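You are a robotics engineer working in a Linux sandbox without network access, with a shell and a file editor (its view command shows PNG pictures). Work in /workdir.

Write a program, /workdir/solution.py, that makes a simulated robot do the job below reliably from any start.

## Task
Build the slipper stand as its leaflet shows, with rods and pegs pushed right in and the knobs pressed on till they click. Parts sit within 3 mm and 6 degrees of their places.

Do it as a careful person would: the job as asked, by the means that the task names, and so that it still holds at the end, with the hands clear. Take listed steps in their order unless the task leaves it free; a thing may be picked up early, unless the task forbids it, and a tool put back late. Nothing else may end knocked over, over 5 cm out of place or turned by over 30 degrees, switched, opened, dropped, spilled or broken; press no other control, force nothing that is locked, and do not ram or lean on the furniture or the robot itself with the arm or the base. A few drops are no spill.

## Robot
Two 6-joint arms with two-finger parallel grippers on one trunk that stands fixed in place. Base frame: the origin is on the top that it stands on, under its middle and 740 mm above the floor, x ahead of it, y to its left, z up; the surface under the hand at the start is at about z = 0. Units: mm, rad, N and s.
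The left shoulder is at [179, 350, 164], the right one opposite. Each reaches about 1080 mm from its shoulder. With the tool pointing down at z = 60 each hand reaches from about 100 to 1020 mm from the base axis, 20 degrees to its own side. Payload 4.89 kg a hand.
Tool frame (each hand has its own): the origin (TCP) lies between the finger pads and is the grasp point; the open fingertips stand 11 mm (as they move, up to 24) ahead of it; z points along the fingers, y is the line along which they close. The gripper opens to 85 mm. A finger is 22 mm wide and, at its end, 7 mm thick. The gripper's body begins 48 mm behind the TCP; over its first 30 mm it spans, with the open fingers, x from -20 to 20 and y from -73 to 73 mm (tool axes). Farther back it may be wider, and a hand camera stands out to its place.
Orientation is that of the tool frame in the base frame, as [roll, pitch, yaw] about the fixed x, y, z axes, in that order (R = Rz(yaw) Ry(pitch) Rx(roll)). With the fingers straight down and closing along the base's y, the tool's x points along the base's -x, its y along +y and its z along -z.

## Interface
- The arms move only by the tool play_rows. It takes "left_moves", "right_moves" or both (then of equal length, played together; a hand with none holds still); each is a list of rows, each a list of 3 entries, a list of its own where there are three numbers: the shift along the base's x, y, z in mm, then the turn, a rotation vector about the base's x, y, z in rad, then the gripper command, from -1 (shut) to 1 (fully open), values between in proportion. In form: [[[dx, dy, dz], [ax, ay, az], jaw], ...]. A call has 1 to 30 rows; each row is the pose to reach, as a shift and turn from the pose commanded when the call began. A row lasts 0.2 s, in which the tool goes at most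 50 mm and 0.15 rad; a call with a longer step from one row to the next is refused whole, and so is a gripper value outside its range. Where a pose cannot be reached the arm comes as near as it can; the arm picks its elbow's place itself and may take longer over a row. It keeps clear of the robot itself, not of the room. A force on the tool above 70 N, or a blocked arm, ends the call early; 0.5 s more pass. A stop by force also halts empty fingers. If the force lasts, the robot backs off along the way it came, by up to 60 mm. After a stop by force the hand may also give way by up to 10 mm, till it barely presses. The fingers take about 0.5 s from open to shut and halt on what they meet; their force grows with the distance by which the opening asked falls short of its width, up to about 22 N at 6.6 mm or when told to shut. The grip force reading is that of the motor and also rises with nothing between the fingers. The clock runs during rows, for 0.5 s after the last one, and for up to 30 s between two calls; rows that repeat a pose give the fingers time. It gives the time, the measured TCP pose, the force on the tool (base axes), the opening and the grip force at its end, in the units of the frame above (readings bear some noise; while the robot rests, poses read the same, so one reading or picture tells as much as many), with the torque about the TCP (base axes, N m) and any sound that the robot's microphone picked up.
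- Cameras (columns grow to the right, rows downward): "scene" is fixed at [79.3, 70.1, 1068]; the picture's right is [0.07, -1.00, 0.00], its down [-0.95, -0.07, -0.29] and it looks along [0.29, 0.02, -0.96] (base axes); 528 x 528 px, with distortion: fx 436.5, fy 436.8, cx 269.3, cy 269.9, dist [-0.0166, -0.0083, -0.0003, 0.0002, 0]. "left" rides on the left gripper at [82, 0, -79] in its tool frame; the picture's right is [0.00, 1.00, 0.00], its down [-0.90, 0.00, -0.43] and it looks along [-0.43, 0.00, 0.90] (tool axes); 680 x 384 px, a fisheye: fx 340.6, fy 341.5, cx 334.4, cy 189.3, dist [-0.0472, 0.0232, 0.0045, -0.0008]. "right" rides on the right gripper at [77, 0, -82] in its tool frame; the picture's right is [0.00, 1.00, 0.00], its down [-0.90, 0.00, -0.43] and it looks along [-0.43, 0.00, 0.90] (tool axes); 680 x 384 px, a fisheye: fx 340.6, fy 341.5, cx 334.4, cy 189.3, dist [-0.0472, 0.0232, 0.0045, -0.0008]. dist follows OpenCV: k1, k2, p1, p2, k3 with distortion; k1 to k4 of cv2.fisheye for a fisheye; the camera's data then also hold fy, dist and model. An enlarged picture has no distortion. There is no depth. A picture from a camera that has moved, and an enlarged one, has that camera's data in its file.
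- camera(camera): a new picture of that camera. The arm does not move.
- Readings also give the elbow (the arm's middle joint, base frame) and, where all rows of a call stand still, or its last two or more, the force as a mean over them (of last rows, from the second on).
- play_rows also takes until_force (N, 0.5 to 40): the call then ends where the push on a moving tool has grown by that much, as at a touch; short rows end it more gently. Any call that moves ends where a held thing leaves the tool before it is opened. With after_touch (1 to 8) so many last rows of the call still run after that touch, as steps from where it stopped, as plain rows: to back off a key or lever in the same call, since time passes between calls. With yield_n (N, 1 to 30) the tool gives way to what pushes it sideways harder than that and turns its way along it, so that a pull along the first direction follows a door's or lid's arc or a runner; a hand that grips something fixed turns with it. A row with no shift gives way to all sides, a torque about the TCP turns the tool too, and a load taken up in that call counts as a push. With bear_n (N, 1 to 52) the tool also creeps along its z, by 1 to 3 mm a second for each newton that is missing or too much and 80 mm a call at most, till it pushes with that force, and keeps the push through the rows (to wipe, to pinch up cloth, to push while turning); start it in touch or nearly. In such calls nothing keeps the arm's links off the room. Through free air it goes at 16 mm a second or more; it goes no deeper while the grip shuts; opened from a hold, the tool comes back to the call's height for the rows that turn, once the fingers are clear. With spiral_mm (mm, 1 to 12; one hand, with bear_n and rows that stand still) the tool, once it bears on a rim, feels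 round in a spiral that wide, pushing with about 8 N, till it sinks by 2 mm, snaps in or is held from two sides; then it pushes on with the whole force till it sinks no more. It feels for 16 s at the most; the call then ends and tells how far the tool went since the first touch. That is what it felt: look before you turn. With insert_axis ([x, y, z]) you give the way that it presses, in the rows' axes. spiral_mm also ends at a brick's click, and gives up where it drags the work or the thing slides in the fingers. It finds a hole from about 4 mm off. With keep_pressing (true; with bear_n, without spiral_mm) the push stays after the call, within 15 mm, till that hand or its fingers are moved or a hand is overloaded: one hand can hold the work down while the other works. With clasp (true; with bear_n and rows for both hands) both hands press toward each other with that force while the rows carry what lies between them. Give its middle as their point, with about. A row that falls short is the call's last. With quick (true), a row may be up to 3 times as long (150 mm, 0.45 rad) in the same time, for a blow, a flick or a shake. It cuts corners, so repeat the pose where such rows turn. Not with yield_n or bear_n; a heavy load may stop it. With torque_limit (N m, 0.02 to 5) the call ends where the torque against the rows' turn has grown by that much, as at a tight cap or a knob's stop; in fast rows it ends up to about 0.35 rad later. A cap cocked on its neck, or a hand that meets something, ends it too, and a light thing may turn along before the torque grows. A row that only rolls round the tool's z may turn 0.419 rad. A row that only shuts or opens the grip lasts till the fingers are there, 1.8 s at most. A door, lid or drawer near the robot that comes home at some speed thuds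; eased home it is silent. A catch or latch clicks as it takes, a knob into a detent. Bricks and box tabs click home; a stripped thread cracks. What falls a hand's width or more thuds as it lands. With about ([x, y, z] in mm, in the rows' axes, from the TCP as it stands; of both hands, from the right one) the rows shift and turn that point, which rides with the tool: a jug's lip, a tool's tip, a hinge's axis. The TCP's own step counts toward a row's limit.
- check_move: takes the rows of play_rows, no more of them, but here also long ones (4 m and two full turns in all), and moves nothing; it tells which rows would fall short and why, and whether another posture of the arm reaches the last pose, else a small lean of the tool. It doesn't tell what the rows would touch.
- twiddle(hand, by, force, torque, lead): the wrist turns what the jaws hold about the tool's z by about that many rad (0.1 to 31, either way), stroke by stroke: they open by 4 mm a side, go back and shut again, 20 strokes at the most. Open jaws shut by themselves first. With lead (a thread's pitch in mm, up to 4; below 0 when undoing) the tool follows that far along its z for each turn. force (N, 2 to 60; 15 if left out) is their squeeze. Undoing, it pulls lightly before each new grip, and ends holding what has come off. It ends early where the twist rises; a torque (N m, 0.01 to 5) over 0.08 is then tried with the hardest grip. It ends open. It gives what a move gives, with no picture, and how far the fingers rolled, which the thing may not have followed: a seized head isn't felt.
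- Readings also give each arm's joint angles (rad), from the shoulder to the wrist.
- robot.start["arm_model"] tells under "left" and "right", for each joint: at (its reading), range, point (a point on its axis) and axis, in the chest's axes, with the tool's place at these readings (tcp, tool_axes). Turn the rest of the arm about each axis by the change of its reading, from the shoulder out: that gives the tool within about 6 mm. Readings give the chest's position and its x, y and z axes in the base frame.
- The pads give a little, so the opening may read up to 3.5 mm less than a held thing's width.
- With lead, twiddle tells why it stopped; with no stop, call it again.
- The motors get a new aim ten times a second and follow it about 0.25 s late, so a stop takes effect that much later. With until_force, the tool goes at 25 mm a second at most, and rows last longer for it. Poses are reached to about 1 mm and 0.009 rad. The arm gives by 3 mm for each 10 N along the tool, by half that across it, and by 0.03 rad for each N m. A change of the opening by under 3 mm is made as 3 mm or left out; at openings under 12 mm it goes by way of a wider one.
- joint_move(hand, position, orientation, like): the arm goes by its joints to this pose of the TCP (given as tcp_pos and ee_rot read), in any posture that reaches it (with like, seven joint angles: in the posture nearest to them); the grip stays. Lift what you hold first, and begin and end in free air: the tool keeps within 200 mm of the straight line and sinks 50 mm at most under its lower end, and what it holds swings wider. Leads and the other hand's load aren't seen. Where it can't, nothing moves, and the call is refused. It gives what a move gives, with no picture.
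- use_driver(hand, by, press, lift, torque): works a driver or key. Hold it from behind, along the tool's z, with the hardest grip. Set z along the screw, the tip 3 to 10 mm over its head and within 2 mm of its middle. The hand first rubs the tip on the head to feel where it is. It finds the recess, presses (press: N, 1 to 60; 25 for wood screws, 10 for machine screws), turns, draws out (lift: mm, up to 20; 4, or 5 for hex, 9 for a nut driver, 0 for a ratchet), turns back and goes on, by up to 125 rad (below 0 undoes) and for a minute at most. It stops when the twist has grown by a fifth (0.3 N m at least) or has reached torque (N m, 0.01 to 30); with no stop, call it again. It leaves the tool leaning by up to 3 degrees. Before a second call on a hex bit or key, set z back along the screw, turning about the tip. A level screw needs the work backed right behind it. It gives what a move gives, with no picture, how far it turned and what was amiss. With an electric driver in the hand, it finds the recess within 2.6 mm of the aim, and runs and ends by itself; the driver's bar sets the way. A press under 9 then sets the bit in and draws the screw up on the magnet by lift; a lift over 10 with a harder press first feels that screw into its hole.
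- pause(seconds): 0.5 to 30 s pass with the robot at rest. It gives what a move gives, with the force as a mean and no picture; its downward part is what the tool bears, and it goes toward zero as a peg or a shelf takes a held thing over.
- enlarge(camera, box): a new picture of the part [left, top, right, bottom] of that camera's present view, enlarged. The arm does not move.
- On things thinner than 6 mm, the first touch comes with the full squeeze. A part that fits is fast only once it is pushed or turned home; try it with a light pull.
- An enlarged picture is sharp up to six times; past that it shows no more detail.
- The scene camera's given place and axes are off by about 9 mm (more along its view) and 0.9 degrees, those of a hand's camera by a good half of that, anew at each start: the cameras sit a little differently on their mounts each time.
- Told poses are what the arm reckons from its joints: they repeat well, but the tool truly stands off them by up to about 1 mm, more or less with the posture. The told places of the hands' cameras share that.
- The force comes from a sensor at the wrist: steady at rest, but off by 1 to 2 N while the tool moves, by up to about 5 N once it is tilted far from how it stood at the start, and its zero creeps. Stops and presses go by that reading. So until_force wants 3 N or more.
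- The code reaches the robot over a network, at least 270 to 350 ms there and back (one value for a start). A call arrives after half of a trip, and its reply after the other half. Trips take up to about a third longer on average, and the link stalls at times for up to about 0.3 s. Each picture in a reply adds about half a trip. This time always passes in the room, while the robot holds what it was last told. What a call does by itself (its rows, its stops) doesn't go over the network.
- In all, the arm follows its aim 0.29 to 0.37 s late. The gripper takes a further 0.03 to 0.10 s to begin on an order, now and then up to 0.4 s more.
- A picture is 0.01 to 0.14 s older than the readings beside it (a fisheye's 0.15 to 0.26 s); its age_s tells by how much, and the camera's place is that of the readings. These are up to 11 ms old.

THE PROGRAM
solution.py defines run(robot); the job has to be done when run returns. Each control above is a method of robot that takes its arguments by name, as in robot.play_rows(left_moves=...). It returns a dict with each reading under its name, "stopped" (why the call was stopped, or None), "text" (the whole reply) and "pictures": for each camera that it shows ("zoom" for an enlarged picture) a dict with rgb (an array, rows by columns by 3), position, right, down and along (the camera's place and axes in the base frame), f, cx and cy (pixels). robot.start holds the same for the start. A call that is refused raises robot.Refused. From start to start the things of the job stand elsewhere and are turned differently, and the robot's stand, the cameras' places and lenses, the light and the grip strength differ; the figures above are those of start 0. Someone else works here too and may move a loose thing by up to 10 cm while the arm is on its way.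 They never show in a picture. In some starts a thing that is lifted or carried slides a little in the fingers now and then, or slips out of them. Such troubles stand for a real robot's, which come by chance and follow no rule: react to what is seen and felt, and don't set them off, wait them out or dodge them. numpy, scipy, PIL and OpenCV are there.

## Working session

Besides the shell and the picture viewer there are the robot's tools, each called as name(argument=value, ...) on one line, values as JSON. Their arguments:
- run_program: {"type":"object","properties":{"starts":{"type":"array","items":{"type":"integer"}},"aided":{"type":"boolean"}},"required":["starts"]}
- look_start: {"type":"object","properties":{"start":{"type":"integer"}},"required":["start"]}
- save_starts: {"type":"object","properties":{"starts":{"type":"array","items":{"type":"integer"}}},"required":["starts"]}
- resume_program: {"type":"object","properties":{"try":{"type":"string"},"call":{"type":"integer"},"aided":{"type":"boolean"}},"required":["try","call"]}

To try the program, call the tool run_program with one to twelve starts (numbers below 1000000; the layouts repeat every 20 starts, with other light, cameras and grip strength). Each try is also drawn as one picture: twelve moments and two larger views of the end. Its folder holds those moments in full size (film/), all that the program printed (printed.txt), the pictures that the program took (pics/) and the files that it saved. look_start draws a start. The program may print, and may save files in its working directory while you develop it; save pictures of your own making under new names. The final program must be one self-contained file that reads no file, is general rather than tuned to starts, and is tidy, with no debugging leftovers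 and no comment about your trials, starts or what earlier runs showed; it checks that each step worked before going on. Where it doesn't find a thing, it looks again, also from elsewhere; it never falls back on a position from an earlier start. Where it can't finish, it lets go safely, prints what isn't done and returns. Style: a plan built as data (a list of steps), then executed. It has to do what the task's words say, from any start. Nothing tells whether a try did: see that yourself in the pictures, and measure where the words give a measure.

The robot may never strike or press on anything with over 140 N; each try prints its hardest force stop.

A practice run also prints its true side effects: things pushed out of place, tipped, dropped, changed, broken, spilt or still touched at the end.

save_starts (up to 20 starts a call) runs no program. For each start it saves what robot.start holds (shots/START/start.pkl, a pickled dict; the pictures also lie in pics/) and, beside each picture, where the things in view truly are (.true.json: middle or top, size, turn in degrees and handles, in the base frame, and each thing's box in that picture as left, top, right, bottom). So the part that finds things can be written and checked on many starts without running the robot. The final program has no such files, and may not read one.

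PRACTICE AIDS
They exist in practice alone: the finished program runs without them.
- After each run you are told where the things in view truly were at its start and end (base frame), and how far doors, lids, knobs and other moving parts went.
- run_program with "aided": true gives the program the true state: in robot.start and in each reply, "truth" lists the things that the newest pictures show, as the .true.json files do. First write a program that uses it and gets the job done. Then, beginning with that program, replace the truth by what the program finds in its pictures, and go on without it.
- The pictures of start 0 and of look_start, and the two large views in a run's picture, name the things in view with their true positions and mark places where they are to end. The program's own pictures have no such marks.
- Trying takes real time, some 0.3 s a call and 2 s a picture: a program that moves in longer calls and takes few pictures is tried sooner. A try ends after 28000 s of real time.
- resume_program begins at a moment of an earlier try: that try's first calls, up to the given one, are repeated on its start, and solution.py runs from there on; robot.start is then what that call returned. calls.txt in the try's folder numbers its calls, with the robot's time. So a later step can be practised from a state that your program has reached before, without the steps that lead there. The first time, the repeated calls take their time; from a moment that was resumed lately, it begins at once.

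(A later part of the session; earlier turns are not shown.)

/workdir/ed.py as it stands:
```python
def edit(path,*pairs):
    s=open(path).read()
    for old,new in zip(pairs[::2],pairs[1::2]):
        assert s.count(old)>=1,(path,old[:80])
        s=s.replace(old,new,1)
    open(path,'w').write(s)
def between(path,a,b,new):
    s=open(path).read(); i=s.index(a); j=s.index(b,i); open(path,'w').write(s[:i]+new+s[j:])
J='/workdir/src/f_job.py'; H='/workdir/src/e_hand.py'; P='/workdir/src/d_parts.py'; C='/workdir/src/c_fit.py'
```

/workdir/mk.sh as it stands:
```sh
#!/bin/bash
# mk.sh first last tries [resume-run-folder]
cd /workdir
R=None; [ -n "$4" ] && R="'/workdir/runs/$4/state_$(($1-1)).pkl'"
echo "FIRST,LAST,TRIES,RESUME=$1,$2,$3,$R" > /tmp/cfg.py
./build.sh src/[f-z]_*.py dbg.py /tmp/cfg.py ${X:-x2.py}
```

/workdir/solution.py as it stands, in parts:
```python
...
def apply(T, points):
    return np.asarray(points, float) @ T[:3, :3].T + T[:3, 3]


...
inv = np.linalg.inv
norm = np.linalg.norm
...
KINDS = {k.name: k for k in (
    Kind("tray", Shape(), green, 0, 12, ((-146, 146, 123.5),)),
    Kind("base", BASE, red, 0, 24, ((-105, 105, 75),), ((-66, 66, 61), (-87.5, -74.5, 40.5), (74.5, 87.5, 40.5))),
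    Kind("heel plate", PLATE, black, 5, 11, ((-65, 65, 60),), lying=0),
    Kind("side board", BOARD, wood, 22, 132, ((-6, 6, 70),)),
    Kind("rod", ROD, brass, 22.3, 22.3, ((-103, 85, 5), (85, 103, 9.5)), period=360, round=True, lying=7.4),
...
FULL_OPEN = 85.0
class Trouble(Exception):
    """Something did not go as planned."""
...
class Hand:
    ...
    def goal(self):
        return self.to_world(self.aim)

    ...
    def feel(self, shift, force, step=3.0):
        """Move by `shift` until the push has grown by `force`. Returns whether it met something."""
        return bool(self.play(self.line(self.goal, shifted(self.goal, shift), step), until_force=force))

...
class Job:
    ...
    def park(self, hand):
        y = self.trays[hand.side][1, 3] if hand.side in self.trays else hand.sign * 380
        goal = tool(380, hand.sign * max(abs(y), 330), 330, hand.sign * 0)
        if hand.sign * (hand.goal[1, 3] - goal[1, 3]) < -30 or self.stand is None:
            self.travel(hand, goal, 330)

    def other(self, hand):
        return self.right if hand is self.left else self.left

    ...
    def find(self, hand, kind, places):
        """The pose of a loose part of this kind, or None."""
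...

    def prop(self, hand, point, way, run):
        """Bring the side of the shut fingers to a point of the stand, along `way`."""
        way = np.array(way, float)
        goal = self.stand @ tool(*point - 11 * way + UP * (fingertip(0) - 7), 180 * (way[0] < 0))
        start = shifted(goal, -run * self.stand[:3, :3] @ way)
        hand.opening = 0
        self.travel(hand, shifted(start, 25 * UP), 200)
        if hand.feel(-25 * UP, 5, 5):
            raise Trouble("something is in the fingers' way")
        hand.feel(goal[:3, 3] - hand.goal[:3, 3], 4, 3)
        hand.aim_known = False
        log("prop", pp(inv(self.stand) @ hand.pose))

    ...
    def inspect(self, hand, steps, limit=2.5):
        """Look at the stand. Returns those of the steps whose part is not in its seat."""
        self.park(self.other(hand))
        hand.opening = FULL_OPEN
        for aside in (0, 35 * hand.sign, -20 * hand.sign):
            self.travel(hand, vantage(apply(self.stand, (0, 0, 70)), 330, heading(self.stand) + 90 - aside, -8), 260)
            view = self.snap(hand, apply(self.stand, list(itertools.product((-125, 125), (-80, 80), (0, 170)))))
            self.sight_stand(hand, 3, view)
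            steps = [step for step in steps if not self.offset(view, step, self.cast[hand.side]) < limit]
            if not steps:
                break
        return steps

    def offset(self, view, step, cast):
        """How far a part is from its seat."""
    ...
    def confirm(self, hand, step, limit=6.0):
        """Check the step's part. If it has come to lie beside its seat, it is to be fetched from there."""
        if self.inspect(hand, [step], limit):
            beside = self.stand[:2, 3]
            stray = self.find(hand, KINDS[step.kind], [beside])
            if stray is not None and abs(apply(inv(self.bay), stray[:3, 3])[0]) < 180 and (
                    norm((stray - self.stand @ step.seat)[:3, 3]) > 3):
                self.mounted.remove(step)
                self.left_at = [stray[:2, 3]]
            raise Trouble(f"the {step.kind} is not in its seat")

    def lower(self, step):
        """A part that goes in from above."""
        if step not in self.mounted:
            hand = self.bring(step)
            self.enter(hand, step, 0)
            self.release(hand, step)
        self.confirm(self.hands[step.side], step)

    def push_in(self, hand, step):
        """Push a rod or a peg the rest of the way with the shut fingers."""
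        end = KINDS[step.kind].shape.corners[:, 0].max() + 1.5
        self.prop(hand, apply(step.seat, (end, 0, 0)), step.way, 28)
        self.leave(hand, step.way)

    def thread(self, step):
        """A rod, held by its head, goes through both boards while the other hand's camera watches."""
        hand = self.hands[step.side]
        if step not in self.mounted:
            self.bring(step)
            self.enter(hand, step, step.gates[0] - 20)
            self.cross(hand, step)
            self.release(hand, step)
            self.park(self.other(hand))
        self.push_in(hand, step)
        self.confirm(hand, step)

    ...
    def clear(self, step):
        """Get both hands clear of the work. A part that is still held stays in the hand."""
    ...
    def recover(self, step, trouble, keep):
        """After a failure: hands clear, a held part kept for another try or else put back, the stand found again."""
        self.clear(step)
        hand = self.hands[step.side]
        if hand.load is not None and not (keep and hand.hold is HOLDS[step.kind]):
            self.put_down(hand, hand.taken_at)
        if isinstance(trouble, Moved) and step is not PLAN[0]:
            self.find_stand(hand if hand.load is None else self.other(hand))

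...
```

```bash
cd /workdir; cat src/b_shape.py src/c_fit.py src/d_parts.py
```

```text
# ---------------------------------------------------------------- shapes


class Shape:
    """The edges by which a thing is recognised, and convex solids that hide what lies behind."""

    def __init__(self, step=8.0):
        self.step = step
        self.points, self.tangents = np.zeros((0, 3)), np.zeros((0, 3))
        self.tubes, self.solids, self.corners = [], [], np.zeros((0, 3))

    def _add(self, points, tangents):
        self.points = np.vstack([self.points, points])
        self.tangents = np.vstack([self.tangents, np.broadcast_to(tangents, points.shape)])

    def line(self, a, b):
        a, b = np.array(a, float), np.array(b, float)
        n = max(2, round(norm(b - a) / self.step))
        self._add(a + np.outer((np.arange(n) + 1) / (n + 1), b - a), unit(b - a))
        return self

    def loop(self, corners):
        for a, b in zip(corners, corners[1:] + corners[:1]):
            self.line(a, b)
        return self

    def rim(self, x, half_x, half_y, z):
        """A level rectangle."""
        return self.loop([(x + i * half_x, j * half_y, z) for i, j in ((-1, -1), (1, -1), (1, 1), (-1, 1))])

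    def ring(self, x, y, z, radius):
        """A circle about an axis along x."""
        a = np.linspace(0, 2 * np.pi, max(12, round(2.5 * np.pi * radius / self.step)), endpoint=False)
        self._add(np.c_[0 * a + x, y + radius * np.cos(a), z + radius * np.sin(a)],
                  np.c_[0 * a, -np.sin(a), np.cos(a)])
        return self

    def solid(self, low, high):
        self.solids.append((np.vstack([np.eye(3), -np.eye(3)]), np.r_[high, np.negative(low)] - 0.25))
        self.corners = np.vstack([self.corners, list(itertools.product(*zip(low, high)))])
        return self

    def block(self, half_x, half_y, z0, z1, top=True, foot=True):
        for z in [z1] * top + [z0] * foot:
            self.rim(0, half_x, half_y, z)
        for i, j in itertools.product((-1, 1), repeat=2):
            self.line((i * half_x, j * half_y, z0), (i * half_x, j * half_y, z1))
        return self.solid((-half_x, -half_y, z0), (half_x, half_y, z1))

    def tube(self, x0, x1, radius, outlined=True):
        """A cylinder on the x axis."""
        self.tubes += [(x0, x1, radius)] * outlined
        a = np.arange(12) * np.pi / 6
        normals = np.vstack([np.c_[0 * a, np.cos(a), np.sin(a)], [1, 0, 0], [-1, 0, 0]])
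        self.solids.append((normals, np.r_[0 * a + 0.93 * radius, x1 - 0.2, -x0 - 0.2]))
        self.corners = np.vstack([self.corners, list(itertools.product((x0, x1), *[(-radius, radius)] * 2))])
        return self

    def outline(self, eye):
        """Points on the edges and their directions, for an eye given in the thing's frame."""
        points, tangents = [self.points], [self.tangents]
        for x0, x1, radius in self.tubes:
            n = max(4, round((x1 - x0) / self.step))
            x = x0 + (x1 - x0) * (np.arange(n) + 0.5) / n
            aside = np.arccos(min(1.0, radius / norm(eye[1:])))
            for a in np.arctan2(eye[2], eye[1]) + np.array([-aside, aside]):
                points.append(np.c_[x, 0 * x + radius * np.cos(a), 0 * x + radius * np.sin(a)])
                tangents.append(np.tile([1.0, 0, 0], (n, 1)))
        return np.vstack(points), np.vstack(tangents)

    def hides(self, pose, points, eye):
        """Which of the points the thing at this pose hides from the eye."""
        local = inv(pose)
        start, end = apply(local, points), apply(local, eye)
        hidden = np.zeros(len(points), bool)
        for normals, offsets in self.solids:
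            rate = (end - start) @ normals.T + 1e-9
            t = (offsets - start @ normals.T) / rate
            hidden |= np.where(rate < 0, t, 0).max(1).clip(0) < np.where(rate > 0, t, 1).min(1).clip(None, 1)
        return hidden


# ---------------------------------------------------------------- pictures and pose fitting


class View:
    """A picture with its camera's frame, and the things that stand in the way."""

    def __init__(self, picture):
        self.rgb = picture["rgb"]
        self.pose = np.eye(4)
        self.pose[:3, :3] = Rotation.from_matrix(
            np.column_stack([picture[k] for k in ("right", "down", "along")])).as_matrix()
        self.pose[:3, 3] = picture["position"]
        self.f = np.array([picture["f"], picture.get("fy", picture["f"])])
        self.centre = np.array([picture["cx"], picture["cy"]])
        self.fisheye = picture["dist"] if picture.get("model") == "fisheye" else None
        self.blockers = []
        self.tones = cv2.GaussianBlur(self.rgb.astype(np.float32), (0, 0), 1.0) + 25

    @property
    def eye(self):
        return self.pose[:3, 3]

    def project(self, points):
        p = apply(inv(self.pose), points)
        if self.fisheye is None:
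            return self.centre + self.f * p[..., :2] / p[..., 2:].clip(1e-3)
        angle = np.arctan2(norm(p[..., :2], axis=-1), p[..., 2]).clip(0, 1.4)
        angle = angle * (1 + sum(k * angle ** (2 * i + 2) for i, k in enumerate(self.fisheye)))
        return self.centre + self.f * unit(p[..., :2]) * angle[..., None]

    def shows(self, points, extra=()):
        uv = self.project(points)
        seen = ((uv > 4) & (uv < np.array(self.rgb.shape[1::-1]) - 5)).all(1)
        for shape, pose in self.blockers + list(extra):
            seen &= ~shape.hides(pose, points, self.eye)
        return seen

    def sample(self, image, uv):
        uv = uv.astype(np.float32)
        return cv2.remap(image, uv[..., 0], uv[..., 1], cv2.INTER_LINEAR, borderMode=cv2.BORDER_REPLICATE)


def size_of(change):
    """The size of a change of colour, with hue counting for more than lightness."""
    grey = change.mean(-1, keepdims=True)
    return np.sqrt(grey[..., 0] ** 2 + 2 * ((change - grey) ** 2).sum(-1))


class Edges:
    """Contrast across a thing's expected edges in one view, and how a change of pose moves them."""
    PITCH = 0.1

    def __init__(self, view, shape, pose, reach):
        points, tangents = shape.outline(apply(inv(pose), view.eye))
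        world, along = apply(pose, points), tangents @ pose[:3, :3].T
        rays = unit(world - view.eye)
        seen = view.shows(world, [(shape, pose)]) & (norm(np.cross(rays, along), axis=1) > 0.25)
        self.points, self.world, along, rays = points[seen], world[seen], along[seen], rays[seen]
        self.across = unit(np.cross(rays, along))
        self.by_pose = self.lever(pose)
        self.offsets = np.arange(-round(reach / self.PITCH), round(reach / self.PITCH) + 1) * self.PITCH
        self.contrast = self.slope = np.zeros((len(self.world), len(self.offsets)))
        if not len(self.world):
            return
        uv = view.project(self.world)
        du, dv = view.project(self.world + self.across) - uv, view.project(self.world + along) - uv
        line = uv[:, None] + self.offsets[:, None] * du[:, None]
        pixel = unit(du)[:, None]
        spans = np.linspace(-0.2, 0.2, 5) * shape.step
        ahead, behind = (sum(view.sample(view.tones, line + s * dv[:, None] + side * pixel) for s in spans)
                         for side in (1, -1))
        self.contrast = size_of(np.log(ahead / behind))
        self.slope = size_of(ahead - behind)
        self.pixel = 1 / np.median(norm(du, axis=1))

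    def lever(self, pose):
        """Movement across each edge per shift and turn in the axes of this frame."""
        normal = self.across @ pose[:3, :3]
        return np.c_[normal, np.cross(apply(inv(pose), self.world), normal)]

    def support(self, blur):
        """Evidence for an edge at each offset, from 0 to 1, spread out by `blur` mm."""
        floor = np.median(self.contrast, axis=1, keepdims=True)
        c = (self.contrast - floor).clip(0)
        size = 2 * round(blur / self.PITCH / 2) + 1
        c = cv2.dilate((c / (c + 0.05)).astype(np.float32), np.ones((1, size), np.uint8))
        return cv2.blur(c, (size, 1))

    def nearest(self, width):
        """Offset and weight of the most likely edge near each expected one."""
        c, slope = self.contrast, self.slope
        peak = np.zeros(c.shape, bool)
        peak[:, 1:-1] = (slope[:, 1:-1] >= slope[:, :-2]) & (slope[:, 1:-1] > slope[:, 2:])
        k = (peak * c * np.exp(-0.5 * (self.offsets / width) ** 2)).argmax(1)
        rows = np.arange(len(c))
        strength = (c[rows, k] * peak[rows, k] - 0.015).clip(0)
        return self.offsets[k], strength / (strength + 0.03) / (1 + (self.offsets[k] / width * 2) ** 2) ** 2


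def search(edges, spread, blur):
    """The change of pose, within about three times the spread, that most edges support."""
    support = np.vstack([e.support(blur) for e in edges])
    lever = np.vstack([e.by_pose for e in edges]) / Edges.PITCH
    rows, middle = np.arange(len(support)), support.shape[1] // 2
    random = np.random.default_rng(0)
    best = np.zeros((1, 6))
    for scale, count in ((1.3, 3000), (0.4, 1500), (0.15, 800), (0.06, 500)):
        tried = np.vstack([best, best[np.arange(count) % len(best)] + random.normal(size=(count, 6)) * spread * scale])
        k = (tried @ lever.T + middle + 0.5).astype(int).clip(0, 2 * middle)
        score = support[rows, k].mean(1) - 0.002 * ((tried / spread) ** 2).sum(1)
        best = tried[np.argsort(-score)[:25]]
    return best[0]


def fit(shape, guess, views, spread, nearby=False):
    """Pose of a thing near a guess, and the share of its visible edges that the worst view shows there.

    The spread is the doubt in the guess: mm along and degrees about the thing's own axes."""
    spread = np.r_[spread[:3], np.radians(spread[3:])]
    reach = 2.5 * np.sqrt((spread[:3] ** 2).sum() + (norm(shape.corners, axis=1).max() * spread[3:].max()) ** 2)
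    pose, share = guess, 0.0
    for stage in range(2 * nearby, 7):
        span = (reach, reach / 3, 1.0)[min(stage, 2)] + 2.0
        edges = [e for e in (Edges(v, shape, pose, span) for v in views) if len(e.world)]
        if sum(len(e.world) for e in edges) < 8:
            return guess, 0.0
        if stage < 2:
            pose = pose @ twist(search(edges, spread / (1, 3)[stage], span / 12))
            continue
        width = max(0.8 if stage < 4 else 0.5, 1.5 * edges[0].pixel)
        matches = [e.nearest(width) for e in edges]
        offset, weight = np.hstack(matches)
        lever = np.vstack([e.by_pose for e in edges])
        prior = (0.4 / spread) ** 2
        pose = pose @ twist(np.linalg.solve(lever.T * weight @ lever + np.diag(prior),
                                            lever.T * weight @ offset - prior * untwist(inv(guess) @ pose)))
        share = min(float(np.mean(w > 0.1)) for _, w in matches)
    return pose, share


def follow(shape, pose, views, spread):
    """As fit, for a thing that has most likely stayed where it was."""
    stayed = fit(shape, pose, views, np.minimum(spread, 1.5), nearby=True)
    if stayed[1] > 0.85:
        return stayed
    moved = fit(shape, pose, views, spread)
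    return moved if moved[1] > stayed[1] + 0.08 else stayed


# ---------------------------------------------------------------- the kit
# The stand's frame lies under the middle of the base, x to the right and y to the back as seen
# from the label. Rods and pegs point along their -x; a knob's bore opens toward its +x.

BASE_TOP, RECESS_FLOOR, BOARD_X = 24.0, 18.0, 81.0
ROD_Y, ROD_Z, ROD_END, KNOB_Z = 54.0, 116.0, 105.0, 115.4
RAIL_Z, PEG_Z, PEG_END = 134.0, 152.8, 120.0
TRAY_FLOOR = 5.0

BASE = (Shape(10).block(105, 75, 0, BASE_TOP, foot=False).rim(0, 66, 61, BASE_TOP)
        .rim(-BOARD_X, 6.55, 40.55, BASE_TOP).rim(BOARD_X, 6.55, 40.55, BASE_TOP))
PLATE = Shape(8).rim(0, 65, 60, 6).solid((-65, -60, 0), (65, 60, 6)).solid((-52, -5, 6), (52, 5, 30))
BOARD = Shape(8).block(6, 70, 0, 110).block(6, 13, 110, 138, False, False).block(6, 40, -16, 0, top=False)
for face in (-6, 6):
    BOARD.ring(face, -ROD_Y, 92, 5.75).ring(face, ROD_Y, 92, 5.75).ring(face, 0, 128.8, 4.75)
ROD = Shape(6).tube(-99.5, 85, 5).tube(85, 101.5, 9.5).ring(85, 0, 0, 9.5).ring(-103, 0, 0, 2.5).ring(103, 0, 0, 8)
PEG = Shape(4).tube(-27, 10, 4).tube(10, 28.5, 7.5).ring(10, 0, 0, 7.5).ring(-30, 0, 0, 2).ring(30, 0, 0, 6)
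KNOB = (Shape(3).tube(-9.5, 12.5, 11).tube(-12.5, -9.5, 8.6, outlined=False)
        .ring(12.5, 0, 0, 11).ring(-9.5, 0, 0, 11).ring(-12.5, 0, 0, 8))
ROD_STUB = Shape(1).tube(-97.5, -91, 5)
RAIL = (Shape(7).block(100, 22, 0, 14, foot=False).rim(0, 45.8, 2.6, 14)
        .rim(-BOARD_X, 6.6, 13.6, 14).rim(BOARD_X, 6.6, 13.6, 14))
SIGN = Shape(5).block(45, 2, 0, 32)


def ramp(x, zero, one):
    return ((x - zero) / (one - zero)).clip(0, 1)


def tint(rgb, cast=(0.0, 0.0)):
    """Red over green and green over blue as logarithms, less the camera's cast, and lightness."""
    c = np.log(np.asarray(rgb, np.float32) + 8)
    return c[..., 0] - c[..., 1] - cast[0], c[..., 1] - c[..., 2] - cast[1], c.mean(-1)


def red(a, b, light):
    return ramp(a - b, 0.0, 0.12) * ramp(a, 0.1, 0.2)


def bright_red(a, b, light):
    return ramp(a - b, 0.25, 0.55)


def brass(a, b, light):
    return ramp(b, 0.55, 0.8) * ramp(b - a, 0.25, 0.45)


def wood(a, b, light):
    return ramp(a, 0.04, 0.12) * ramp(b - a, 0.02, 0.12) * ramp(b, 0.9, 0.7)


def green(a, b, light):
    return ramp(a, -0.02, -0.08)


def black(a, b, light):
    return ramp(a, -0.08, -0.03) * ramp(np.maximum(a, b), 0.3, 0.2) * ramp(light, 0.1, -0.15)


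def white(a, b, light):
    return ramp(a, -0.08, -0.03) * ramp(np.maximum(a, b), 0.36, 0.26) * ramp(light, -0.1, 0.25)


@dataclass(frozen=True)
class Kind:
    """A kind of thing as it lies ready."""
    name: str
    shape: Shape
    colour: Callable
    rest: float             # height of its frame
    level: float            # height at which its outline is seen from above
    outline: tuple          # rectangles (x from, x to, half width) that it fills
    holes: tuple = ()       # rectangles within them
    period: float = 180.0   # turn after which it looks the same
    round: bool = False
    lying: float = None     # height of its frame over a flat top on which it has come to lie


KINDS = {k.name: k for k in (
    Kind("tray", Shape(), green, 0, 12, ((-146, 146, 123.5),)),
    Kind("base", BASE, red, 0, 24, ((-105, 105, 75),), ((-66, 66, 61), (-87.5, -74.5, 40.5), (74.5, 87.5, 40.5))),
    Kind("heel plate", PLATE, black, 5, 11, ((-65, 65, 60),), lying=0),
    Kind("side board", BOARD, wood, 22, 132, ((-6, 6, 70),)),
    Kind("rod", ROD, brass, 22.3, 22.3, ((-103, 85, 5), (85, 103, 9.5)), period=360, round=True, lying=7.4),
    Kind("knob", KNOB, black, 22.3, 22.3, ((-12.5, 12.5, 11),), round=True, lying=11),
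    Kind("cross rail", RAIL, red, 13, 26, ((-100, 100, 22),), ((-87.5, -74.5, 13.6), (74.5, 87.5, 13.6)), lying=0),
    Kind("peg", PEG, bright_red, 22.3, 22.3, ((-30, 10, 4), (10, 30, 7.5)), period=360, round=True, lying=7),
    Kind("sign", SIGN, white, 6, 38, ((-45, 45, 2),)))}


def spot(kind, view, centre, radius, cast):
    """Where things of this kind lie within `radius` of a point: (score, pose), the best first."""
    size = max(max(abs(v) for v in r) for r in kind.outline)
    scale = 2.0 if size > 80 and not kind.round else 1.5
    n = int((radius + 1.3 * size) / scale)
    x, y = np.meshgrid(*[np.arange(-n, n + 1) * scale] * 2)
    ground = np.dstack([x + centre[0], y + centre[1], 0 * x + kind.level])
    uv = view.project(ground)
    blur = 0.4 * norm(uv[n, n + 1] - uv[n, n]) + 0.3
    rgb = view.sample(cv2.GaussianBlur(view.rgb.astype(np.float32), (0, 0), blur), uv)
    inside = ((uv > 0) & (uv < np.array(view.rgb.shape[1::-1]) - 1)).all(2)
    a, b, light = tint(rgb, cast)
    colour = kind.colour(a, b, light - np.median(tint(view.rgb[::8, ::8])[2])) * inside
    layers = np.dstack([light, 1.5 * a, 1.5 * b, colour]).astype(np.float32)
    best, best_yaw = np.zeros(x.shape, np.float32), np.zeros(x.shape)

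    def mean_over(image, x0, x1, y0, y1):
        """At each pixel, the mean over a rectangle that lies so from it."""
        box = cv2.blur(image, (max(1, round((x1 - x0) / scale)), max(1, round((y1 - y0) / scale))))
        return np.roll(box, (-round((y0 + y1) / 2 / scale), -round((x0 + x1) / 2 / scale)), (0, 1))

    for yaw in np.arange(0, kind.period, np.clip(np.degrees(1.6 * scale / size), 1.5, 8)):
        turn = cv2.getRotationMatrix2D((n, n), yaw, 1.0)
        turned = cv2.warpAffine(layers, turn, x.shape)
        dx, dy = (norm(cv2.Sobel(turned[..., :3], -1, *d, scale=0.25), axis=2) for d in ((1, 0), (0, 1)))
        across_x, across_y = ((p - q).clip(0) for p, q in ((dx, dy), (dy, dx)))
        across_x = cv2.dilate(across_x / (across_x + 0.06), np.ones((1, 3), np.uint8))
        across_y = cv2.dilate(across_y / (across_y + 0.06), np.ones((3, 1), np.uint8))
        sides = []
        for x0, x1, half in kind.outline + kind.holes:
            sides += [((x1 - x0) ** 0.5, mean_over(across_y, x0, x1, s, s)) for s in (-half, half)]
            sides += [((2 * half) ** 0.5, mean_over(across_x, s, s, -half, half)) for s in (x0, x1)]
        edges = sum(w * m for w, m in sides) / sum(w for w, _ in sides)
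        colour = np.ascontiguousarray(turned[..., 3])
        filled = sum(mean_over(colour, x0, x1, -half, half) for x0, x1, half in kind.outline) / len(kind.outline)
        if kind.colour is not wood:
            x0, x1, half = kind.outline[0][0] - 8, kind.outline[-1][1] + 8, kind.outline[-1][2] + 8
            filled *= 1 - 0.8 * (sum(mean_over(colour, x0, x1, s, s) for s in (-half, half))
                                 + sum(mean_over(colour, s, s, -half, half) for s in (x0, x1))) / 4
        score = cv2.warpAffine(edges * np.sqrt(filled.clip(0)), turn, x.shape, flags=cv2.WARP_INVERSE_MAP)
        best_yaw[score > best] = yaw
        best = np.maximum(best, score)
    best[np.hypot(x, y) > radius] = 0
    found = []
    for _ in range(4):
        i = np.unravel_index(best.argmax(), best.shape)
        found.append((float(best[i]), frame(*ground[i][:2], kind.rest, best_yaw[i])))
        local = apply(inv(found[-1][1]), ground)
        for x0, x1, half in kind.outline:
            best[(abs(local[..., 0] - (x0 + x1) / 2) < max(x1 - x0, 35)) & (abs(local[..., 1]) < half + 20)] = 0
    return found


def coloured(kind, view, pose, cast):
    """Whether a thing at this pose shows its own colour, as far as it is in view."""
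    x0, x1, half = kind.outline[-1]
    points = apply(pose, [(x, y, kind.level - kind.rest) for x in np.linspace(x0, x1, 11)[2:-2] for y in (-half / 2, 0, half / 2)])
    points = points[view.shows(points)]
    if not len(points):
        return False
    a, b, light = tint(view.sample(view.rgb, view.project(points[None])), cast)
    return kind.colour(a, b, light - np.median(tint(view.rgb[::8, ::8])[2])).mean() > 0.2


def colour_cast(view):
    """How far this camera's colours are off, judged by the table's wood."""
    a, b, _ = tint(view.rgb[::4, ::4])
    table = (a > 0.1) & (b > a) & (b < 0.65)
    return (np.median(a[table]) - 0.25, np.median(b[table]) - 0.36) if table.any() else (0.0, 0.0)
```

```bash
cd /workdir; for r in runs/03[24]_*; do echo $r; awk '/=== step 10 /{f=1} /STATE 12 /{f=0} f' $r/printed.txt | grep -E "^prop|^is |^sq" | sed -E 's/\|[^)]*\)//' | tr '\n' ';' | cut -c1-600; echo; done
```

```text
runs/032_start1
prop (-111.0 -0.6 160.5;prop (131.1 0.4 169.5;is right peg (0.9 -0.1 -0.4 0.73 True;prop (131.2 -0.3 169.6;prop (-130.7 -0.3 169.6;is left peg (0.5 0.4 -0.2 0.79 True;prop (131.2 -0.0 169.3;prop (-131.1 -1.3 169.6;sq -0.2 0.2 -130.0 False;sq -0.3 3.5 -128.9 False;sq -0.6 5.9 -128.4 False;sq -0.7 7.8 -128.3 False;is right peg (0.8 -0.5 -0.4 0.88 True;is left peg (-0.9 -0.1 -0.3 0.8 True;

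runs/032_start14

runs/032_start16
prop (-110.8 -0.4 160.4;prop (131.3 0.1 169.4;is right peg (-0.0 0.2 -0.5 0.73 True;prop (130.9 0.0 169.2;prop (-131.5 -0.6 169.6;is left peg (0.2 0.6 -0.3 0.66 True;prop (130.9 0.4 169.3;prop (-131.2 -0.4 169.6;sq 0.1 5.7 -130.7 False;sq -0.9 8.0 -130.5 False;is right peg (-0.0 0.5 -0.4 0.77 True;is left peg (0.2 1.3 -0.7 0.72 True;

runs/032_start5

runs/034_start0
prop (-111.3 -0.3 160.1;prop (131.0 -0.3 169.1;is right peg (0.6 -0.0 -0.5 0.82 True;prop (131.1 -0.0 169.0;prop (-130.5 -0.1 169.9;is left peg (0.1 0.4 -0.5 0.83 True;prop (131.3 0.5 169.3;prop (-131.1 0.3 169.5;sq -0.3 1.6 -130.5 False;sq 0.5 3.7 -128.9 False;sq -0.6 5.6 -128.3 False;sq -1.1 9.2 -128.4 False;is right peg (0.6 0.2 -0.5 0.79 True;is left peg (-0.4 0.7 -0.7 0.68 True;

runs/034_start14

runs/034_start17
prop (-111.1 -0.2 160.7;prop (132.4 0.3 169.6;is right peg (0.5 -0.2 -0.5 0.82 True;prop (131.4 -0.1 169.5;prop (-132.4 -0.0 169.4;is left peg (0.9 -0.0 -0.3 0.85 True;prop (131.1 1.0 169.5;prop (-132.5 0.2 169.0;sq -0.1 3.0 -131.8 False;sq -1.1 6.1 -131.7 False;sq -1.1 11.1 -131.6 False;is right peg (0.6 0.4 -0.5 0.86 True;is left peg (-0.5 -0.3 -0.6 0.84 True;

runs/034_start18
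prop (-110.9 -0.3 161.0;prop (131.7 -0.5 169.0;is right peg (0.5 0.2 -0.2 0.71 True;prop (131.1 0.0 169.2;prop (-131.4 -0.2 169.3;is left peg (-0.4 -1.3 0.6 0.83 True;prop (131.4 -0.0 169.0;prop (-131.5 0.3 169.8;sq -0.4 4.8 -131.2 False;sq -0.6 6.4 -130.5 False;sq -1.1 11.4 -130.0 False;is right peg (0.4 0.2 0.0 0.71 True;is left peg (-0.6 -0.5 -0.2 0.83 True;

runs/034_start19
prop (-111.1 -0.2 160.4;prop (131.5 -0.2 169.3;is right peg (0.8 0.1 -0.2 0.65 True;prop (131.2 -0.1 169.3;prop (-131.6 0.1 169.7;is left peg (-0.6 -0.9 -0.2 0.91 True;prop (130.9 -0.1 169.2;prop (-131.3 0.1 169.5;sq 0.1 3.2 -130.7 False;sq -0.9 7.9 -130.5 False;is right peg (0.5 0.2 -0.1 0.69 True;is left peg (-0.7 -0.6 -0.5 0.85 True;

runs/034_start2
prop (-111.0 0.1 160.7;prop (131.5 -0.1 169.5;is right peg (0.6 -0.7 -0.3 0.81 True;prop (131.3 0.1 169.4;prop (-131.2 -0.1 169.2;is left peg (-0.4 -1.0 -0.0 0.8 True;prop (131.3 -0.2 169.0;prop (-130.9 0.1 169.6;sq -0.3 2.4 -130.4 False;sq -0.7 7.5 -130.4 False;is right peg (0.9 -0.4 -0.4 0.78 True;is left peg (-1.1 -0.9 0.0 0.8 True;
```

```bash
cd /workdir; cat > /tmp/e.py <<'EOF'
from ed import *
edit(J,
'''    def prop(self, hand, point, way, run):''','''    def prop(self, hand, point, way, run, force=4):''',
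'''hand.feel(goal[:3, 3] - hand.goal[:3, 3], 4, 3)''','''hand.feel(goal[:3, 3] - hand.goal[:3, 3], force, 3)''',
'''    def push_in(self, hand, step):''','''    def push_in(self, hand, step, force):''',
'''step.way, 28)''','''step.way, 28, force)''',
'''        self.push_in(hand, step)
        self.confirm(hand, step)''','''        self.push_in(hand, step, 4)
        self.confirm(hand, step)''',
'''        self.push_in(hand, step)
        self.leave''','''        self.push_in(hand, step, 10)
        self.leave''',
'''Returns those of the steps whose part is not in its seat."""
        self.park(self.other(hand))
        hand.opening = FULL_OPEN
''','''Returns those of the steps whose part is not in its seat, with how far it is off."""
        self.park(self.other(hand))
        hand.opening = FULL_OPEN
        amiss = dict.fromkeys(steps, np.inf)
''',
'''            steps = [step for step in steps if not self.offset(view, step, self.cast[hand.side]) < limit]
            if not steps:
                break
        return steps
''','''            amiss = {step: min(off, self.offset(view, step, self.cast[hand.side])) for step, off in amiss.items()}
            amiss = {step: off for step, off in amiss.items() if off >= limit}
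            if not amiss:
                break
        return amiss
''')
between(J,'''        if self.inspect(hand, [step], limit):
            beside''','''    def lower(''','''        off = self.inspect(hand, [step], limit).get(step)
        if off is None:
            return
        if step.way[2] or off > 20:
            stray = self.find(hand, KINDS[step.kind], [self.stand[:2, 3]])
            if stray is not None and abs(apply(inv(self.bay), stray[:3, 3])[0]) < 180 and (
                    norm((stray - self.stand @ step.seat)[:3, 3]) > 3):
                self.mounted.remove(step)
                self.left_at = [stray[:2, 3]]
        raise Trouble(f"the {step.kind} is not in its seat")

''')
edit(J,'''        self.clear(step)
        hand = self.hands[step.side]
        if hand.load is not None and not''','''        self.clear(step)
        for hand in self.hands.values():
            if hand.load is None:
                self.park(hand)
        hand = self.hands[step.side]
        if hand.load is not None and not''')
EOF
python /tmp/e.py; ./mk.sh 0 14 3; python -m py_compile solution.py
```

```text
(no output)
```

run_program(starts=[34,23,25,24,26,27,28,29,30,31,32,33])

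```text
start 34: the program ran to its end; ended at 1104 s after 682 calls; force stops 0; side effects: none; picture: runs/036_start34/film.png
truly, at the start (base frame, mm): slipper stand base middle [186.0, -14.0, 12.0], turned -102.0 degrees; heel plate middle [313.0, 254.0, 20.0], turned -90.0 degrees; cross rail middle [319.0, -295.0, 19.0], turned 90.0 degrees; slipper sign middle [361.0, -256.0, 22.0], turned -90.0 degrees; side board middle [307.0, 427.0, 86.0], turned -90.0 degrees; brass rod middle [180.0, -318.0, 22.0], turned 0.0 degrees; locking peg middle [188.0, 234.0, 22.0], turned -179.0 degrees; side board middle [307.0, 366.0, 86.0], turned -90.0 degrees; brass rod middle [225.0, -318.0, 22.0], turned 0.0 degrees; locking peg middle [361.0, -396.0, 22.0], turned -172.0 degrees; rod knob middle [188.0, 397.0, 22.0], turned 0.0 degrees; rod knob middle [188.0, 327.0, 22.0], turned 0.0 degrees; slipper stand leaflet middle [495.0, 0.0, 133.0], turned -90.0 degrees; blue plug middle [471.0, -697.0, 8.0], turned -90.0 degrees; rod tray middle [273.0, -316.0, 10.0], turned -90.0 degrees; board tray middle [272.0, 315.0, 11.0], turned -90.0 degrees
truly, at the end (base frame, mm): slipper stand base middle [278.0, 4.0, 12.0], turned -89.0 degrees; heel plate middle [278.0, 3.0, 33.0], turned -89.0 degrees; cross rail middle [278.0, 3.0, 141.0], turned 91.0 degrees; slipper sign middle [277.0, 3.0, 155.0], turned -89.0 degrees; side board middle [276.0, 84.0, 88.0], turned -89.0 degrees; brass rod middle [331.0, 2.0, 115.0], turned 1.0 degrees; locking peg middle [276.0, 93.0, 152.0], turned 1.0 degrees; side board middle [279.0, -77.0, 88.0], turned -89.0 degrees; brass rod middle [223.0, -1.0, 115.0], turned -179.0 degrees; locking peg middle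 [278.0, -87.0, 152.0], turned -179.0 degrees; rod knob middle [221.0, 102.0, 115.0], turned -179.0 degrees; rod knob middle [329.0, 104.0, 115.0], turned -179.0 degrees; board tray middle [273.0, 315.0, 11.0], turned -90.0 degrees; rod tray middle [275.0, -315.0, 10.0], turned -90.0 degrees; slipper stand leaflet middle [495.0, 0.0, 133.0], turned -90.0 degrees
                                                                                                                                                                                                                                                                                                                                                                                                                                                                                                                                                                                                                                                                                                                                                                                                                                                                                                                                                                                                                                                                                                                                                                                                                                                                                                                                                                                                                                                                                                                                                                                                                                                                                                                                                                                                                                                                                                                                                                                                                                                                                                                   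                                                                                                                                                                                                                                                                                                                                                                                                                                      
['9:fingers do not get round cross rail']

start 23: the program ran to its end; ended at 988 s after 580 calls; force stops 0; side effects: none; picture: runs/036_start23/film.png
truly, at the start (base frame, mm): slipper stand base middle [260.0, 59.0, 12.0], turned -166.0 degrees; heel plate middle [379.0, 336.0, 20.0], turned -88.0 degrees; cross rail middle [374.0, -235.0, 20.0], turned -88.0 degrees; slipper sign middle [443.0, -173.0, 22.0], turned -88.0 degrees; side board middle [369.0, 507.0, 86.0], turned -88.0 degrees; brass rod middle [264.0, -241.0, 22.0], turned 2.0 degrees; locking peg middle [255.0, 312.0, 22.0], turned -178.0 degrees; side board middle [371.0, 447.0, 86.0], turned -88.0 degrees; brass rod middle [309.0, -239.0, 22.0], turned 2.0 degrees; locking peg middle [447.0, -313.0, 22.0], turned -170.0 degrees; rod knob middle [251.0, 475.0, 22.0], turned 2.0 degrees; rod knob middle [253.0, 404.0, 22.0], turned 2.0 degrees; slipper stand leaflet middle [569.0, 86.0, 133.0], turned -88.0 degrees; rod tray middle [356.0, -235.0, 10.0], turned -88.0 degrees; board tray middle [337.0, 394.0, 11.0], turned -88.0 degrees; blue plug middle [521.0, -648.0, 8.0], turned -90.0 degrees
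truly, at the end (base frame, mm): slipper stand base middle [360.0, 77.0, 12.0], turned -86.0 degrees; heel plate middle [361.0, 76.0, 33.0], turned -86.0 degrees; cross rail middle [360.0, 76.0, 141.0], turned -86.0 degrees; slipper sign middle [360.0, 76.0, 155.0], turned -86.0 degrees; side board middle [353.0, 158.0, 88.0], turned -86.0 degrees; brass rod middle [305.0, 70.0, 115.0], turned 4.0 degrees; locking peg middle [352.0, 166.0, 152.0], turned 4.0 degrees; side board middle [366.0, -4.0, 88.0], turned -86.0 degrees; brass rod middle [413.0, 79.0, 115.0], turned 4.0 degrees; locking peg middle [367.0, -13.0, 152.0], turned -175.0 degrees; rod knob middle [298.0, 173.0, 115.0], turned -176.0 degrees; rod knob middle [405.0, 181.0, 115.0], turned 4.0 degrees; board tray middle [337.0, 395.0, 11.0], turned -88.0 degrees; rod tray middle [356.0, -235.0, 10.0], turned -88.0 degrees; slipper stand leaflet middle [569.0, 86.0, 133.0], turned -88.0 degrees
                                                                                                                                                                                                                                                                                                                                                                                                                                                                                                                                                                                                                                                                                                                                                                                                                                                                                                                                                                                                                                                                                                                                                                                                                                                                                                                                                                                                                                                                                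                                                                                                                                                                                                                                                                                                                                                                                                                                                                                                                                                                                                                                                                                                                                                                                                                                                                                                                                                                                                                                                                                                                
[]

start 25: the program ran to its end; ended at 995 s after 584 calls; force stops 0; side effects: none; picture: runs/036_start25/film.png
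truly, at the start (base frame, mm): slipper stand base middle [220.0, 78.0, 12.0], turned -74.0 degrees; heel plate middle [381.0, 322.0, 20.0], turned -93.0 degrees; cross rail middle [340.0, -333.0, 19.0], turned -92.0 degrees; slipper sign middle [398.0, -190.0, 22.0], turned -93.0 degrees; side board middle [387.0, 494.0, 86.0], turned -94.0 degrees; brass rod middle [214.0, -241.0, 22.0], turned -3.0 degrees; locking peg middle [255.0, 310.0, 22.0], turned 177.0 degrees; side board middle [383.0, 435.0, 86.0], turned -93.0 degrees; brass rod middle [259.0, -243.0, 22.0], turned -3.0 degrees; locking peg middle [390.0, -329.0, 22.0], turned -175.0 degrees; rod knob middle [266.0, 472.0, 22.0], turned -3.0 degrees; rod knob middle [262.0, 403.0, 22.0], turned -3.0 degrees; slipper stand leaflet middle [547.0, 57.0, 133.0], turned -93.0 degrees; rod tray middle [307.0, -244.0, 10.0], turned -93.0 degrees; board tray middle [345.0, 385.0, 11.0], turned -94.0 degrees
truly, at the end (base frame, mm): slipper stand base middle [340.0, 67.0, 12.0], turned -93.0 degrees; heel plate middle [339.0, 67.0, 33.0], turned -93.0 degrees; cross rail middle [339.0, 66.0, 141.0], turned -94.0 degrees; slipper sign middle [339.0, 66.0, 155.0], turned -94.0 degrees; side board middle [344.0, 147.0, 88.0], turned -93.0 degrees; brass rod middle [393.0, 61.0, 115.0], turned 177.0 degrees; locking peg middle [344.0, 156.0, 152.0], turned -4.0 degrees; side board middle [335.0, -14.0, 88.0], turned -93.0 degrees; brass rod middle [286.0, 67.0, 115.0], turned 177.0 degrees; locking peg middle [335.0, -23.0, 152.0], turned 177.0 degrees; rod knob middle [292.0, 170.0, 115.0], turned 177.0 degrees; rod knob middle [399.0, 163.0, 115.0], turned 177.0 degrees; board tray middle [345.0, 385.0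, 11.0], turned -94.0 degrees; rod tray middle [307.0, -244.0, 10.0], turned -93.0 degrees; slipper stand leaflet middle [547.0, 57.0, 133.0], turned -93.0 degrees
                                                                                                                                                                                                                                                                                                                                                                                                                                                                                                                                                                                                                                                                                                                                                                                                                                                                                                                                                                                                                                                                                                                                                                                                                                                                                                                                                                                                                                                                                                                                                                                                                                                                                                                                                                                                                                                                                                                                                                                                                                                                                                                                                                                                                                                                                                                            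                                                                                                                                                                                                                                                                    
[]

start 24: the program ran to its end; ended at 942 s after 559 calls; force stops 0; side effects: none; picture: runs/036_start24/film.png
truly, at the start (base frame, mm): slipper stand base middle [307.0, -22.0, 12.0], turned -56.0 degrees; heel plate middle [433.0, 231.0, 20.0], turned -91.0 degrees; cross rail middle [399.0, -339.0, 20.0], turned -91.0 degrees; slipper sign middle [470.0, -280.0, 22.0], turned -91.0 degrees; side board middle [432.0, 403.0, 86.0], turned -91.0 degrees; brass rod middle [289.0, -339.0, 22.0], turned -1.0 degrees; locking peg middle [308.0, 214.0, 22.0], turned 179.0 degrees; side board middle [431.0, 343.0, 86.0], turned -91.0 degrees; brass rod middle [334.0, -339.0, 22.0], turned -1.0 degrees; locking peg middle [467.0, -420.0, 22.0], turned -173.0 degrees; rod knob middle [312.0, 376.0, 22.0], turned -1.0 degrees; rod knob middle [311.0, 306.0, 22.0], turned -1.0 degrees; slipper stand leaflet middle [610.0, -28.0, 133.0], turned -91.0 degrees; blue plug middle [571.0, -747.0, 8.0], turned -90.0 degrees; rod tray middle [381.0, -338.0, 10.0], turned -91.0 degrees; board tray middle [394.0, 292.0, 11.0], turned -91.0 degrees
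truly, at the end (base frame, mm): slipper stand base middle [398.0, -23.0, 12.0], turned -95.0 degrees; heel plate middle [399.0, -22.0, 33.0], turned -95.0 degrees; cross rail middle [399.0, -23.0, 141.0], turned -95.0 degrees; slipper sign middle [400.0, -22.0, 155.0], turned -95.0 degrees; side board middle [405.0, 58.0, 88.0], turned -95.0 degrees; brass rod middle [453.0, -30.0, 115.0], turned -5.0 degrees; locking peg middle [407.0, 67.0, 152.0], turned 175.0 degrees; side board middle [392.0, -104.0, 88.0], turned -95.0 degrees; brass rod middle [345.0, -21.0, 115.0], turned -5.0 degrees; locking peg middle [392.0, -113.0, 152.0], turned -5.0 degrees; rod knob middle [354.0, 81.0, 115.0], turned -5.0 degrees; rod knob middle [461.0, 72.0, 115.0], turned -5.0 degrees; board tray middle [394.0, 292.0, 11.0], turned -91.0 degrees; rod tray middle [381.0, -338.0, 10.0], turned -91.0 degrees
                                                                                                                                                                                                                                                                                                                                                                                                                                                                                                                                                                                                                                                                                                                                                                                                                                                                                                                                                                                                                                                                                                                                                                                                                                                                                                                                                                                                                                                                                                                                                   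                                                                                                                                                                                                                                                                                                                                                                                                                                                                                                                                                                                                                                                                                                                                                                                                                                                                                                                                                                                                                                             
[]

start 26: the program ran to its end; ended at 1047 s after 583 calls; force stops 0; side effects: none; picture: runs/036_start26/film.png
truly, at the start (base frame, mm): slipper stand base middle [220.0, 102.0, 12.0], turned 12.0 degrees; heel plate middle [402.0, 344.0, 20.0], turned -92.0 degrees; cross rail middle [355.0, -225.0, 20.0], turned -92.0 degrees; slipper sign middle [427.0, -168.0, 22.0], turned -92.0 degrees; side board middle [404.0, 516.0, 86.0], turned -93.0 degrees; brass rod middle [244.0, -222.0, 22.0], turned -2.0 degrees; locking peg middle [276.0, 329.0, 22.0], turned 178.0 degrees; side board middle [401.0, 456.0, 86.0], turned -92.0 degrees; brass rod middle [289.0, -224.0, 22.0], turned -2.0 degrees; locking peg middle [421.0, -307.0, 22.0], turned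 -174.0 degrees; rod knob middle [284.0, 492.0, 22.0], turned -2.0 degrees; rod knob middle [281.0, 422.0, 22.0], turned -2.0 degrees; slipper stand leaflet middle [572.0, 81.0, 133.0], turned -92.0 degrees; rod tray middle [337.0, -224.0, 10.0], turned -92.0 degrees; board tray middle [364.0, 406.0, 11.0], turned -93.0 degrees
truly, at the end (base frame, mm): slipper stand base middle [369.0, 90.0, 12.0], turned -96.0 degrees; heel plate middle [370.0, 89.0, 33.0], turned -96.0 degrees; cross rail middle [370.0, 89.0, 141.0], turned -96.0 degrees; slipper sign middle [370.0, 89.0, 155.0], turned -96.0 degrees; side board middle [378.0, 171.0, 88.0], turned -96.0 degrees; brass rod middle [423.0, 81.0, 115.0], turned -6.0 degrees; locking peg middle [379.0, 179.0, 152.0], turned -6.0 degrees; side board middle [361.0, 9.0, 88.0], turned -96.0 degrees; brass rod middle [316.0, 93.0, 115.0], turned -6.0 degrees; locking peg middle [361.0, 0.0, 152.0], turned -6.0 degrees; rod knob middle [327.0, 195.0, 115.0], turned 174.0 degrees; rod knob middle [434.0, 183.0, 115.0], turned 174.0 degrees; board tray middle [364.0, 406.0, 11.0], turned -93.0 degrees; rod tray middle [337.0, -224.0, 10.0], turned -92.0 degrees; slipper stand leaflet middle [572.0, 81.0, 133.0], turned -92.0 degrees
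                                                                                                                                                                                                                                                                                                                                                                                                                                                                                                                                                                                                                                                                                                                                                                                                                                                                                                                                                                                                                                                                                                                                                                                                                                                                                                                                                                                                                                                                                                                                                                                                                                                                                                                                                                                                                                                                                                                                                                                                                                                                                                                                                                                                                                                                                                                                                                                                                                                                                                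                                                                                                
[]

start 27: the program ran to its end; ended at 943 s after 571 calls; force stops 0; side effects: none; picture: runs/036_start27/film.png
truly, at the start (base frame, mm): slipper stand base middle [276.0, 97.0, 12.0], turned 156.0 degrees; heel plate middle [378.0, 348.0, 20.0], turned -89.0 degrees; cross rail middle [366.0, -223.0, 20.0], turned -89.0 degrees; slipper sign middle [435.0, -162.0, 22.0], turned -89.0 degrees; side board middle [370.0, 519.0, 86.0], turned -89.0 degrees; brass rod middle [256.0, -227.0, 22.0], turned 1.0 degrees; locking peg middle [253.0, 325.0, 22.0], turned -178.0 degrees; side board middle [371.0, 459.0, 86.0], turned -89.0 degrees; brass rod middle [301.0, -226.0, 22.0], turned 1.0 degrees; locking peg middle [438.0, -301.0, 22.0], turned -171.0 degrees; rod knob middle [251.0, 488.0, 22.0], turned 1.0 degrees; rod knob middle [253.0, 418.0, 22.0], turned 1.0 degrees; slipper stand leaflet middle [564.0, 96.0, 133.0], turned -89.0 degrees; board tray middle [337.0, 407.0, 11.0], turned -89.0 degrees; rod tray middle [348.0, -223.0, 10.0], turned -89.0 degrees
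truly, at the end (base frame, mm): slipper stand base middle [354.0, 94.0, 12.0], turned -89.0 degrees; heel plate middle [354.0, 94.0, 33.0], turned -89.0 degrees; cross rail middle [355.0, 94.0, 141.0], turned -89.0 degrees; slipper sign middle [355.0, 93.0, 155.0], turned -89.0 degrees; side board middle [353.0, 175.0, 88.0], turned -89.0 degrees; brass rod middle [409.0, 93.0, 115.0], turned 2.0 degrees; locking peg middle [352.0, 184.0, 152.0], turned 1.0 degrees; side board middle [357.0, 13.0, 88.0], turned -89.0 degrees; brass rod middle [301.0, 90.0, 115.0], turned 1.0 degrees; locking peg middle [358.0, 4.0, 152.0], turned 1.0 degrees; rod knob middle [299.0, 193.0, 115.0], turned -179.0 degrees; rod knob middle [405.0, 196.0, 115.0], turned -178.0 degrees; board tray middle [337.0, 407.0, 11.0], turned -89.0 degrees; rod tray middle [348.0, -223.0, 10.0], turned -89.0 degrees; slipper stand leaflet middle [564.0, 96.0, 133.0], turned -89.0 degrees
                                                                                                                                                                                                                                                                                                                                                                                                                                                                                                                                                                                                                                                                                                                                                                                                                                                                                                                                                                                                                                                                                                                                                                                                                                                                                                                                                                                                                                                                                  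                                                                                                                                                                                                                                                                                                                                                                                                                                                                                                                                                                                                                                                                                                                                                                                                                                                                                                                                                                                                                                                                                                              
[]

start 28: the program ran to its end; ended at 1121 s after 624 calls; force stops 0; side effects: none; picture: runs/036_start28/film.png
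truly, at the start (base frame, mm): slipper stand base middle [263.0, 92.0, 12.0], turned 21.0 degrees; heel plate middle [453.0, 352.0, 20.0], turned -95.0 degrees; cross rail middle [378.0, -214.0, 20.0], turned -95.0 degrees; slipper sign middle [453.0, -161.0, 22.0], turned -95.0 degrees; side board middle [464.0, 523.0, 86.0], turned -95.0 degrees; brass rod middle [268.0, -206.0, 22.0], turned -5.0 degrees; locking peg middle [327.0, 343.0, 22.0], turned 175.0 degrees; side board middle [459.0, 463.0, 86.0], turned -95.0 degrees; brass rod middle [313.0, -210.0, 22.0], turned -5.0 degrees; locking peg middle [440.0, -300.0, 22.0], turned -177.0 degrees; rod knob middle [343.0, 505.0, 22.0], turned -5.0 degrees; rod knob middle [336.0, 435.0, 22.0], turned -5.0 degrees; rod tray middle [360.0, -212.0, 10.0], turned -95.0 degrees; slipper stand leaflet middle [611.0, 81.0, 133.0], turned -95.0 degrees; board tray middle [419.0, 415.0, 11.0], turned -95.0 degrees
truly, at the end (base frame, mm): slipper stand base middle [411.0, 101.0, 12.0], turned -98.0 degrees; heel plate middle [411.0, 101.0, 33.0], turned -98.0 degrees; cross rail middle [411.0, 101.0, 141.0], turned -98.0 degrees; slipper sign middle [411.0, 101.0, 155.0], turned -98.0 degrees; side board middle [422.0, 181.0, 88.0], turned -98.0 degrees; brass rod middle [464.0, 91.0, 115.0], turned -8.0 degrees; locking peg middle [424.0, 190.0, 152.0], turned 171.0 degrees; side board middle [399.0, 21.0, 88.0], turned -98.0 degrees; brass rod middle [357.0, 106.0, 115.0], turned -8.0 degrees; locking peg middle [399.0, 12.0, 152.0], turned -8.0 degrees; rod knob middle [371.0, 207.0, 115.0], turned -8.0 degrees; rod knob middle [477.0, 193.0, 115.0], turned -8.0 degrees; board tray middle [420.0, 415.0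, 11.0], turned -95.0 degrees; rod tray middle [360.0, -212.0, 10.0], turned -95.0 degrees
                                                                                                                                                                                                                                                                                                                                                                                                                                                                                                                                                                                                                                                                                                                                                                                                                                                                                                                                                                                                                                                                                                                                                                                                                                                                                                                                                                                                                                                                                                                                                                                                                                                                                                                                                                                                                                                                                                                                                                                                                                                                                                                                                                                                                                                                                                                                                                                                     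                                                                                                                                                                    
['6:knob does not go in']

start 29: the program ran to its end; ended at 873 s after 536 calls; force stops 0; side effects: stand peg0 is still touched; picture: runs/036_start29/film.png
truly, at the start (base frame, mm): slipper stand base middle [225.0, 122.0, 12.0], turned -42.0 degrees; heel plate middle [342.0, 364.0, 20.0], turned -91.0 degrees; cross rail middle [314.0, -206.0, 20.0], turned -91.0 degrees; slipper sign middle [384.0, -147.0, 22.0], turned -91.0 degrees; side board middle [339.0, 536.0, 86.0], turned -91.0 degrees; brass rod middle [203.0, -207.0, 22.0], turned -1.0 degrees; locking peg middle [217.0, 345.0, 22.0], turned 180.0 degrees; side board middle [339.0, 476.0, 86.0], turned -91.0 degrees; brass rod middle [248.0, -208.0, 22.0], turned -1.0 degrees; locking peg middle [383.0, -287.0, 22.0], turned -172.0 degrees; rod knob middle [220.0, 508.0, 22.0], turned 0.0 degrees; rod knob middle [219.0, 438.0, 22.0], turned 0.0 degrees; slipper stand leaflet middle [521.0, 107.0, 133.0], turned -91.0 degrees; rod tray middle [296.0, -206.0, 10.0], turned -91.0 degrees; board tray middle [303.0, 424.0, 11.0], turned -91.0 degrees
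truly, at the end (base frame, mm): slipper stand base middle [315.0, 113.0, 12.0], turned -95.0 degrees; heel plate middle [314.0, 113.0, 33.0], turned -94.0 degrees; cross rail middle [315.0, 112.0, 141.0], turned -94.0 degrees; slipper sign middle [384.0, -147.0, 22.0], turned -91.0 degrees; side board middle [322.0, 193.0, 88.0], turned -95.0 degrees; brass rod middle [368.0, 106.0, 115.0], turned 176.0 degrees; locking peg middle [217.0, 345.0, 56.0], turned 179.0 degrees; side board middle [309.0, 32.0, 88.0], turned -94.0 degrees; brass rod middle [261.0, 114.0, 115.0], turned 175.0 degrees; locking peg middle [309.0, 22.0, 152.0], turned 176.0 degrees; rod knob middle [269.0, 216.0, 115.0], turned 176.0 degrees; rod knob middle [376.0, 208.0, 115.0], turned 176.0 degrees; board tray middle [303.0, 424.0, 11.0], turned -91.0 degrees; rod tray middle [296.0, -206.0, 10.0], turned -91.0 degrees; slipper stand leaflet middle [521.0, 107.0, 133.0], turned -91.0 degrees
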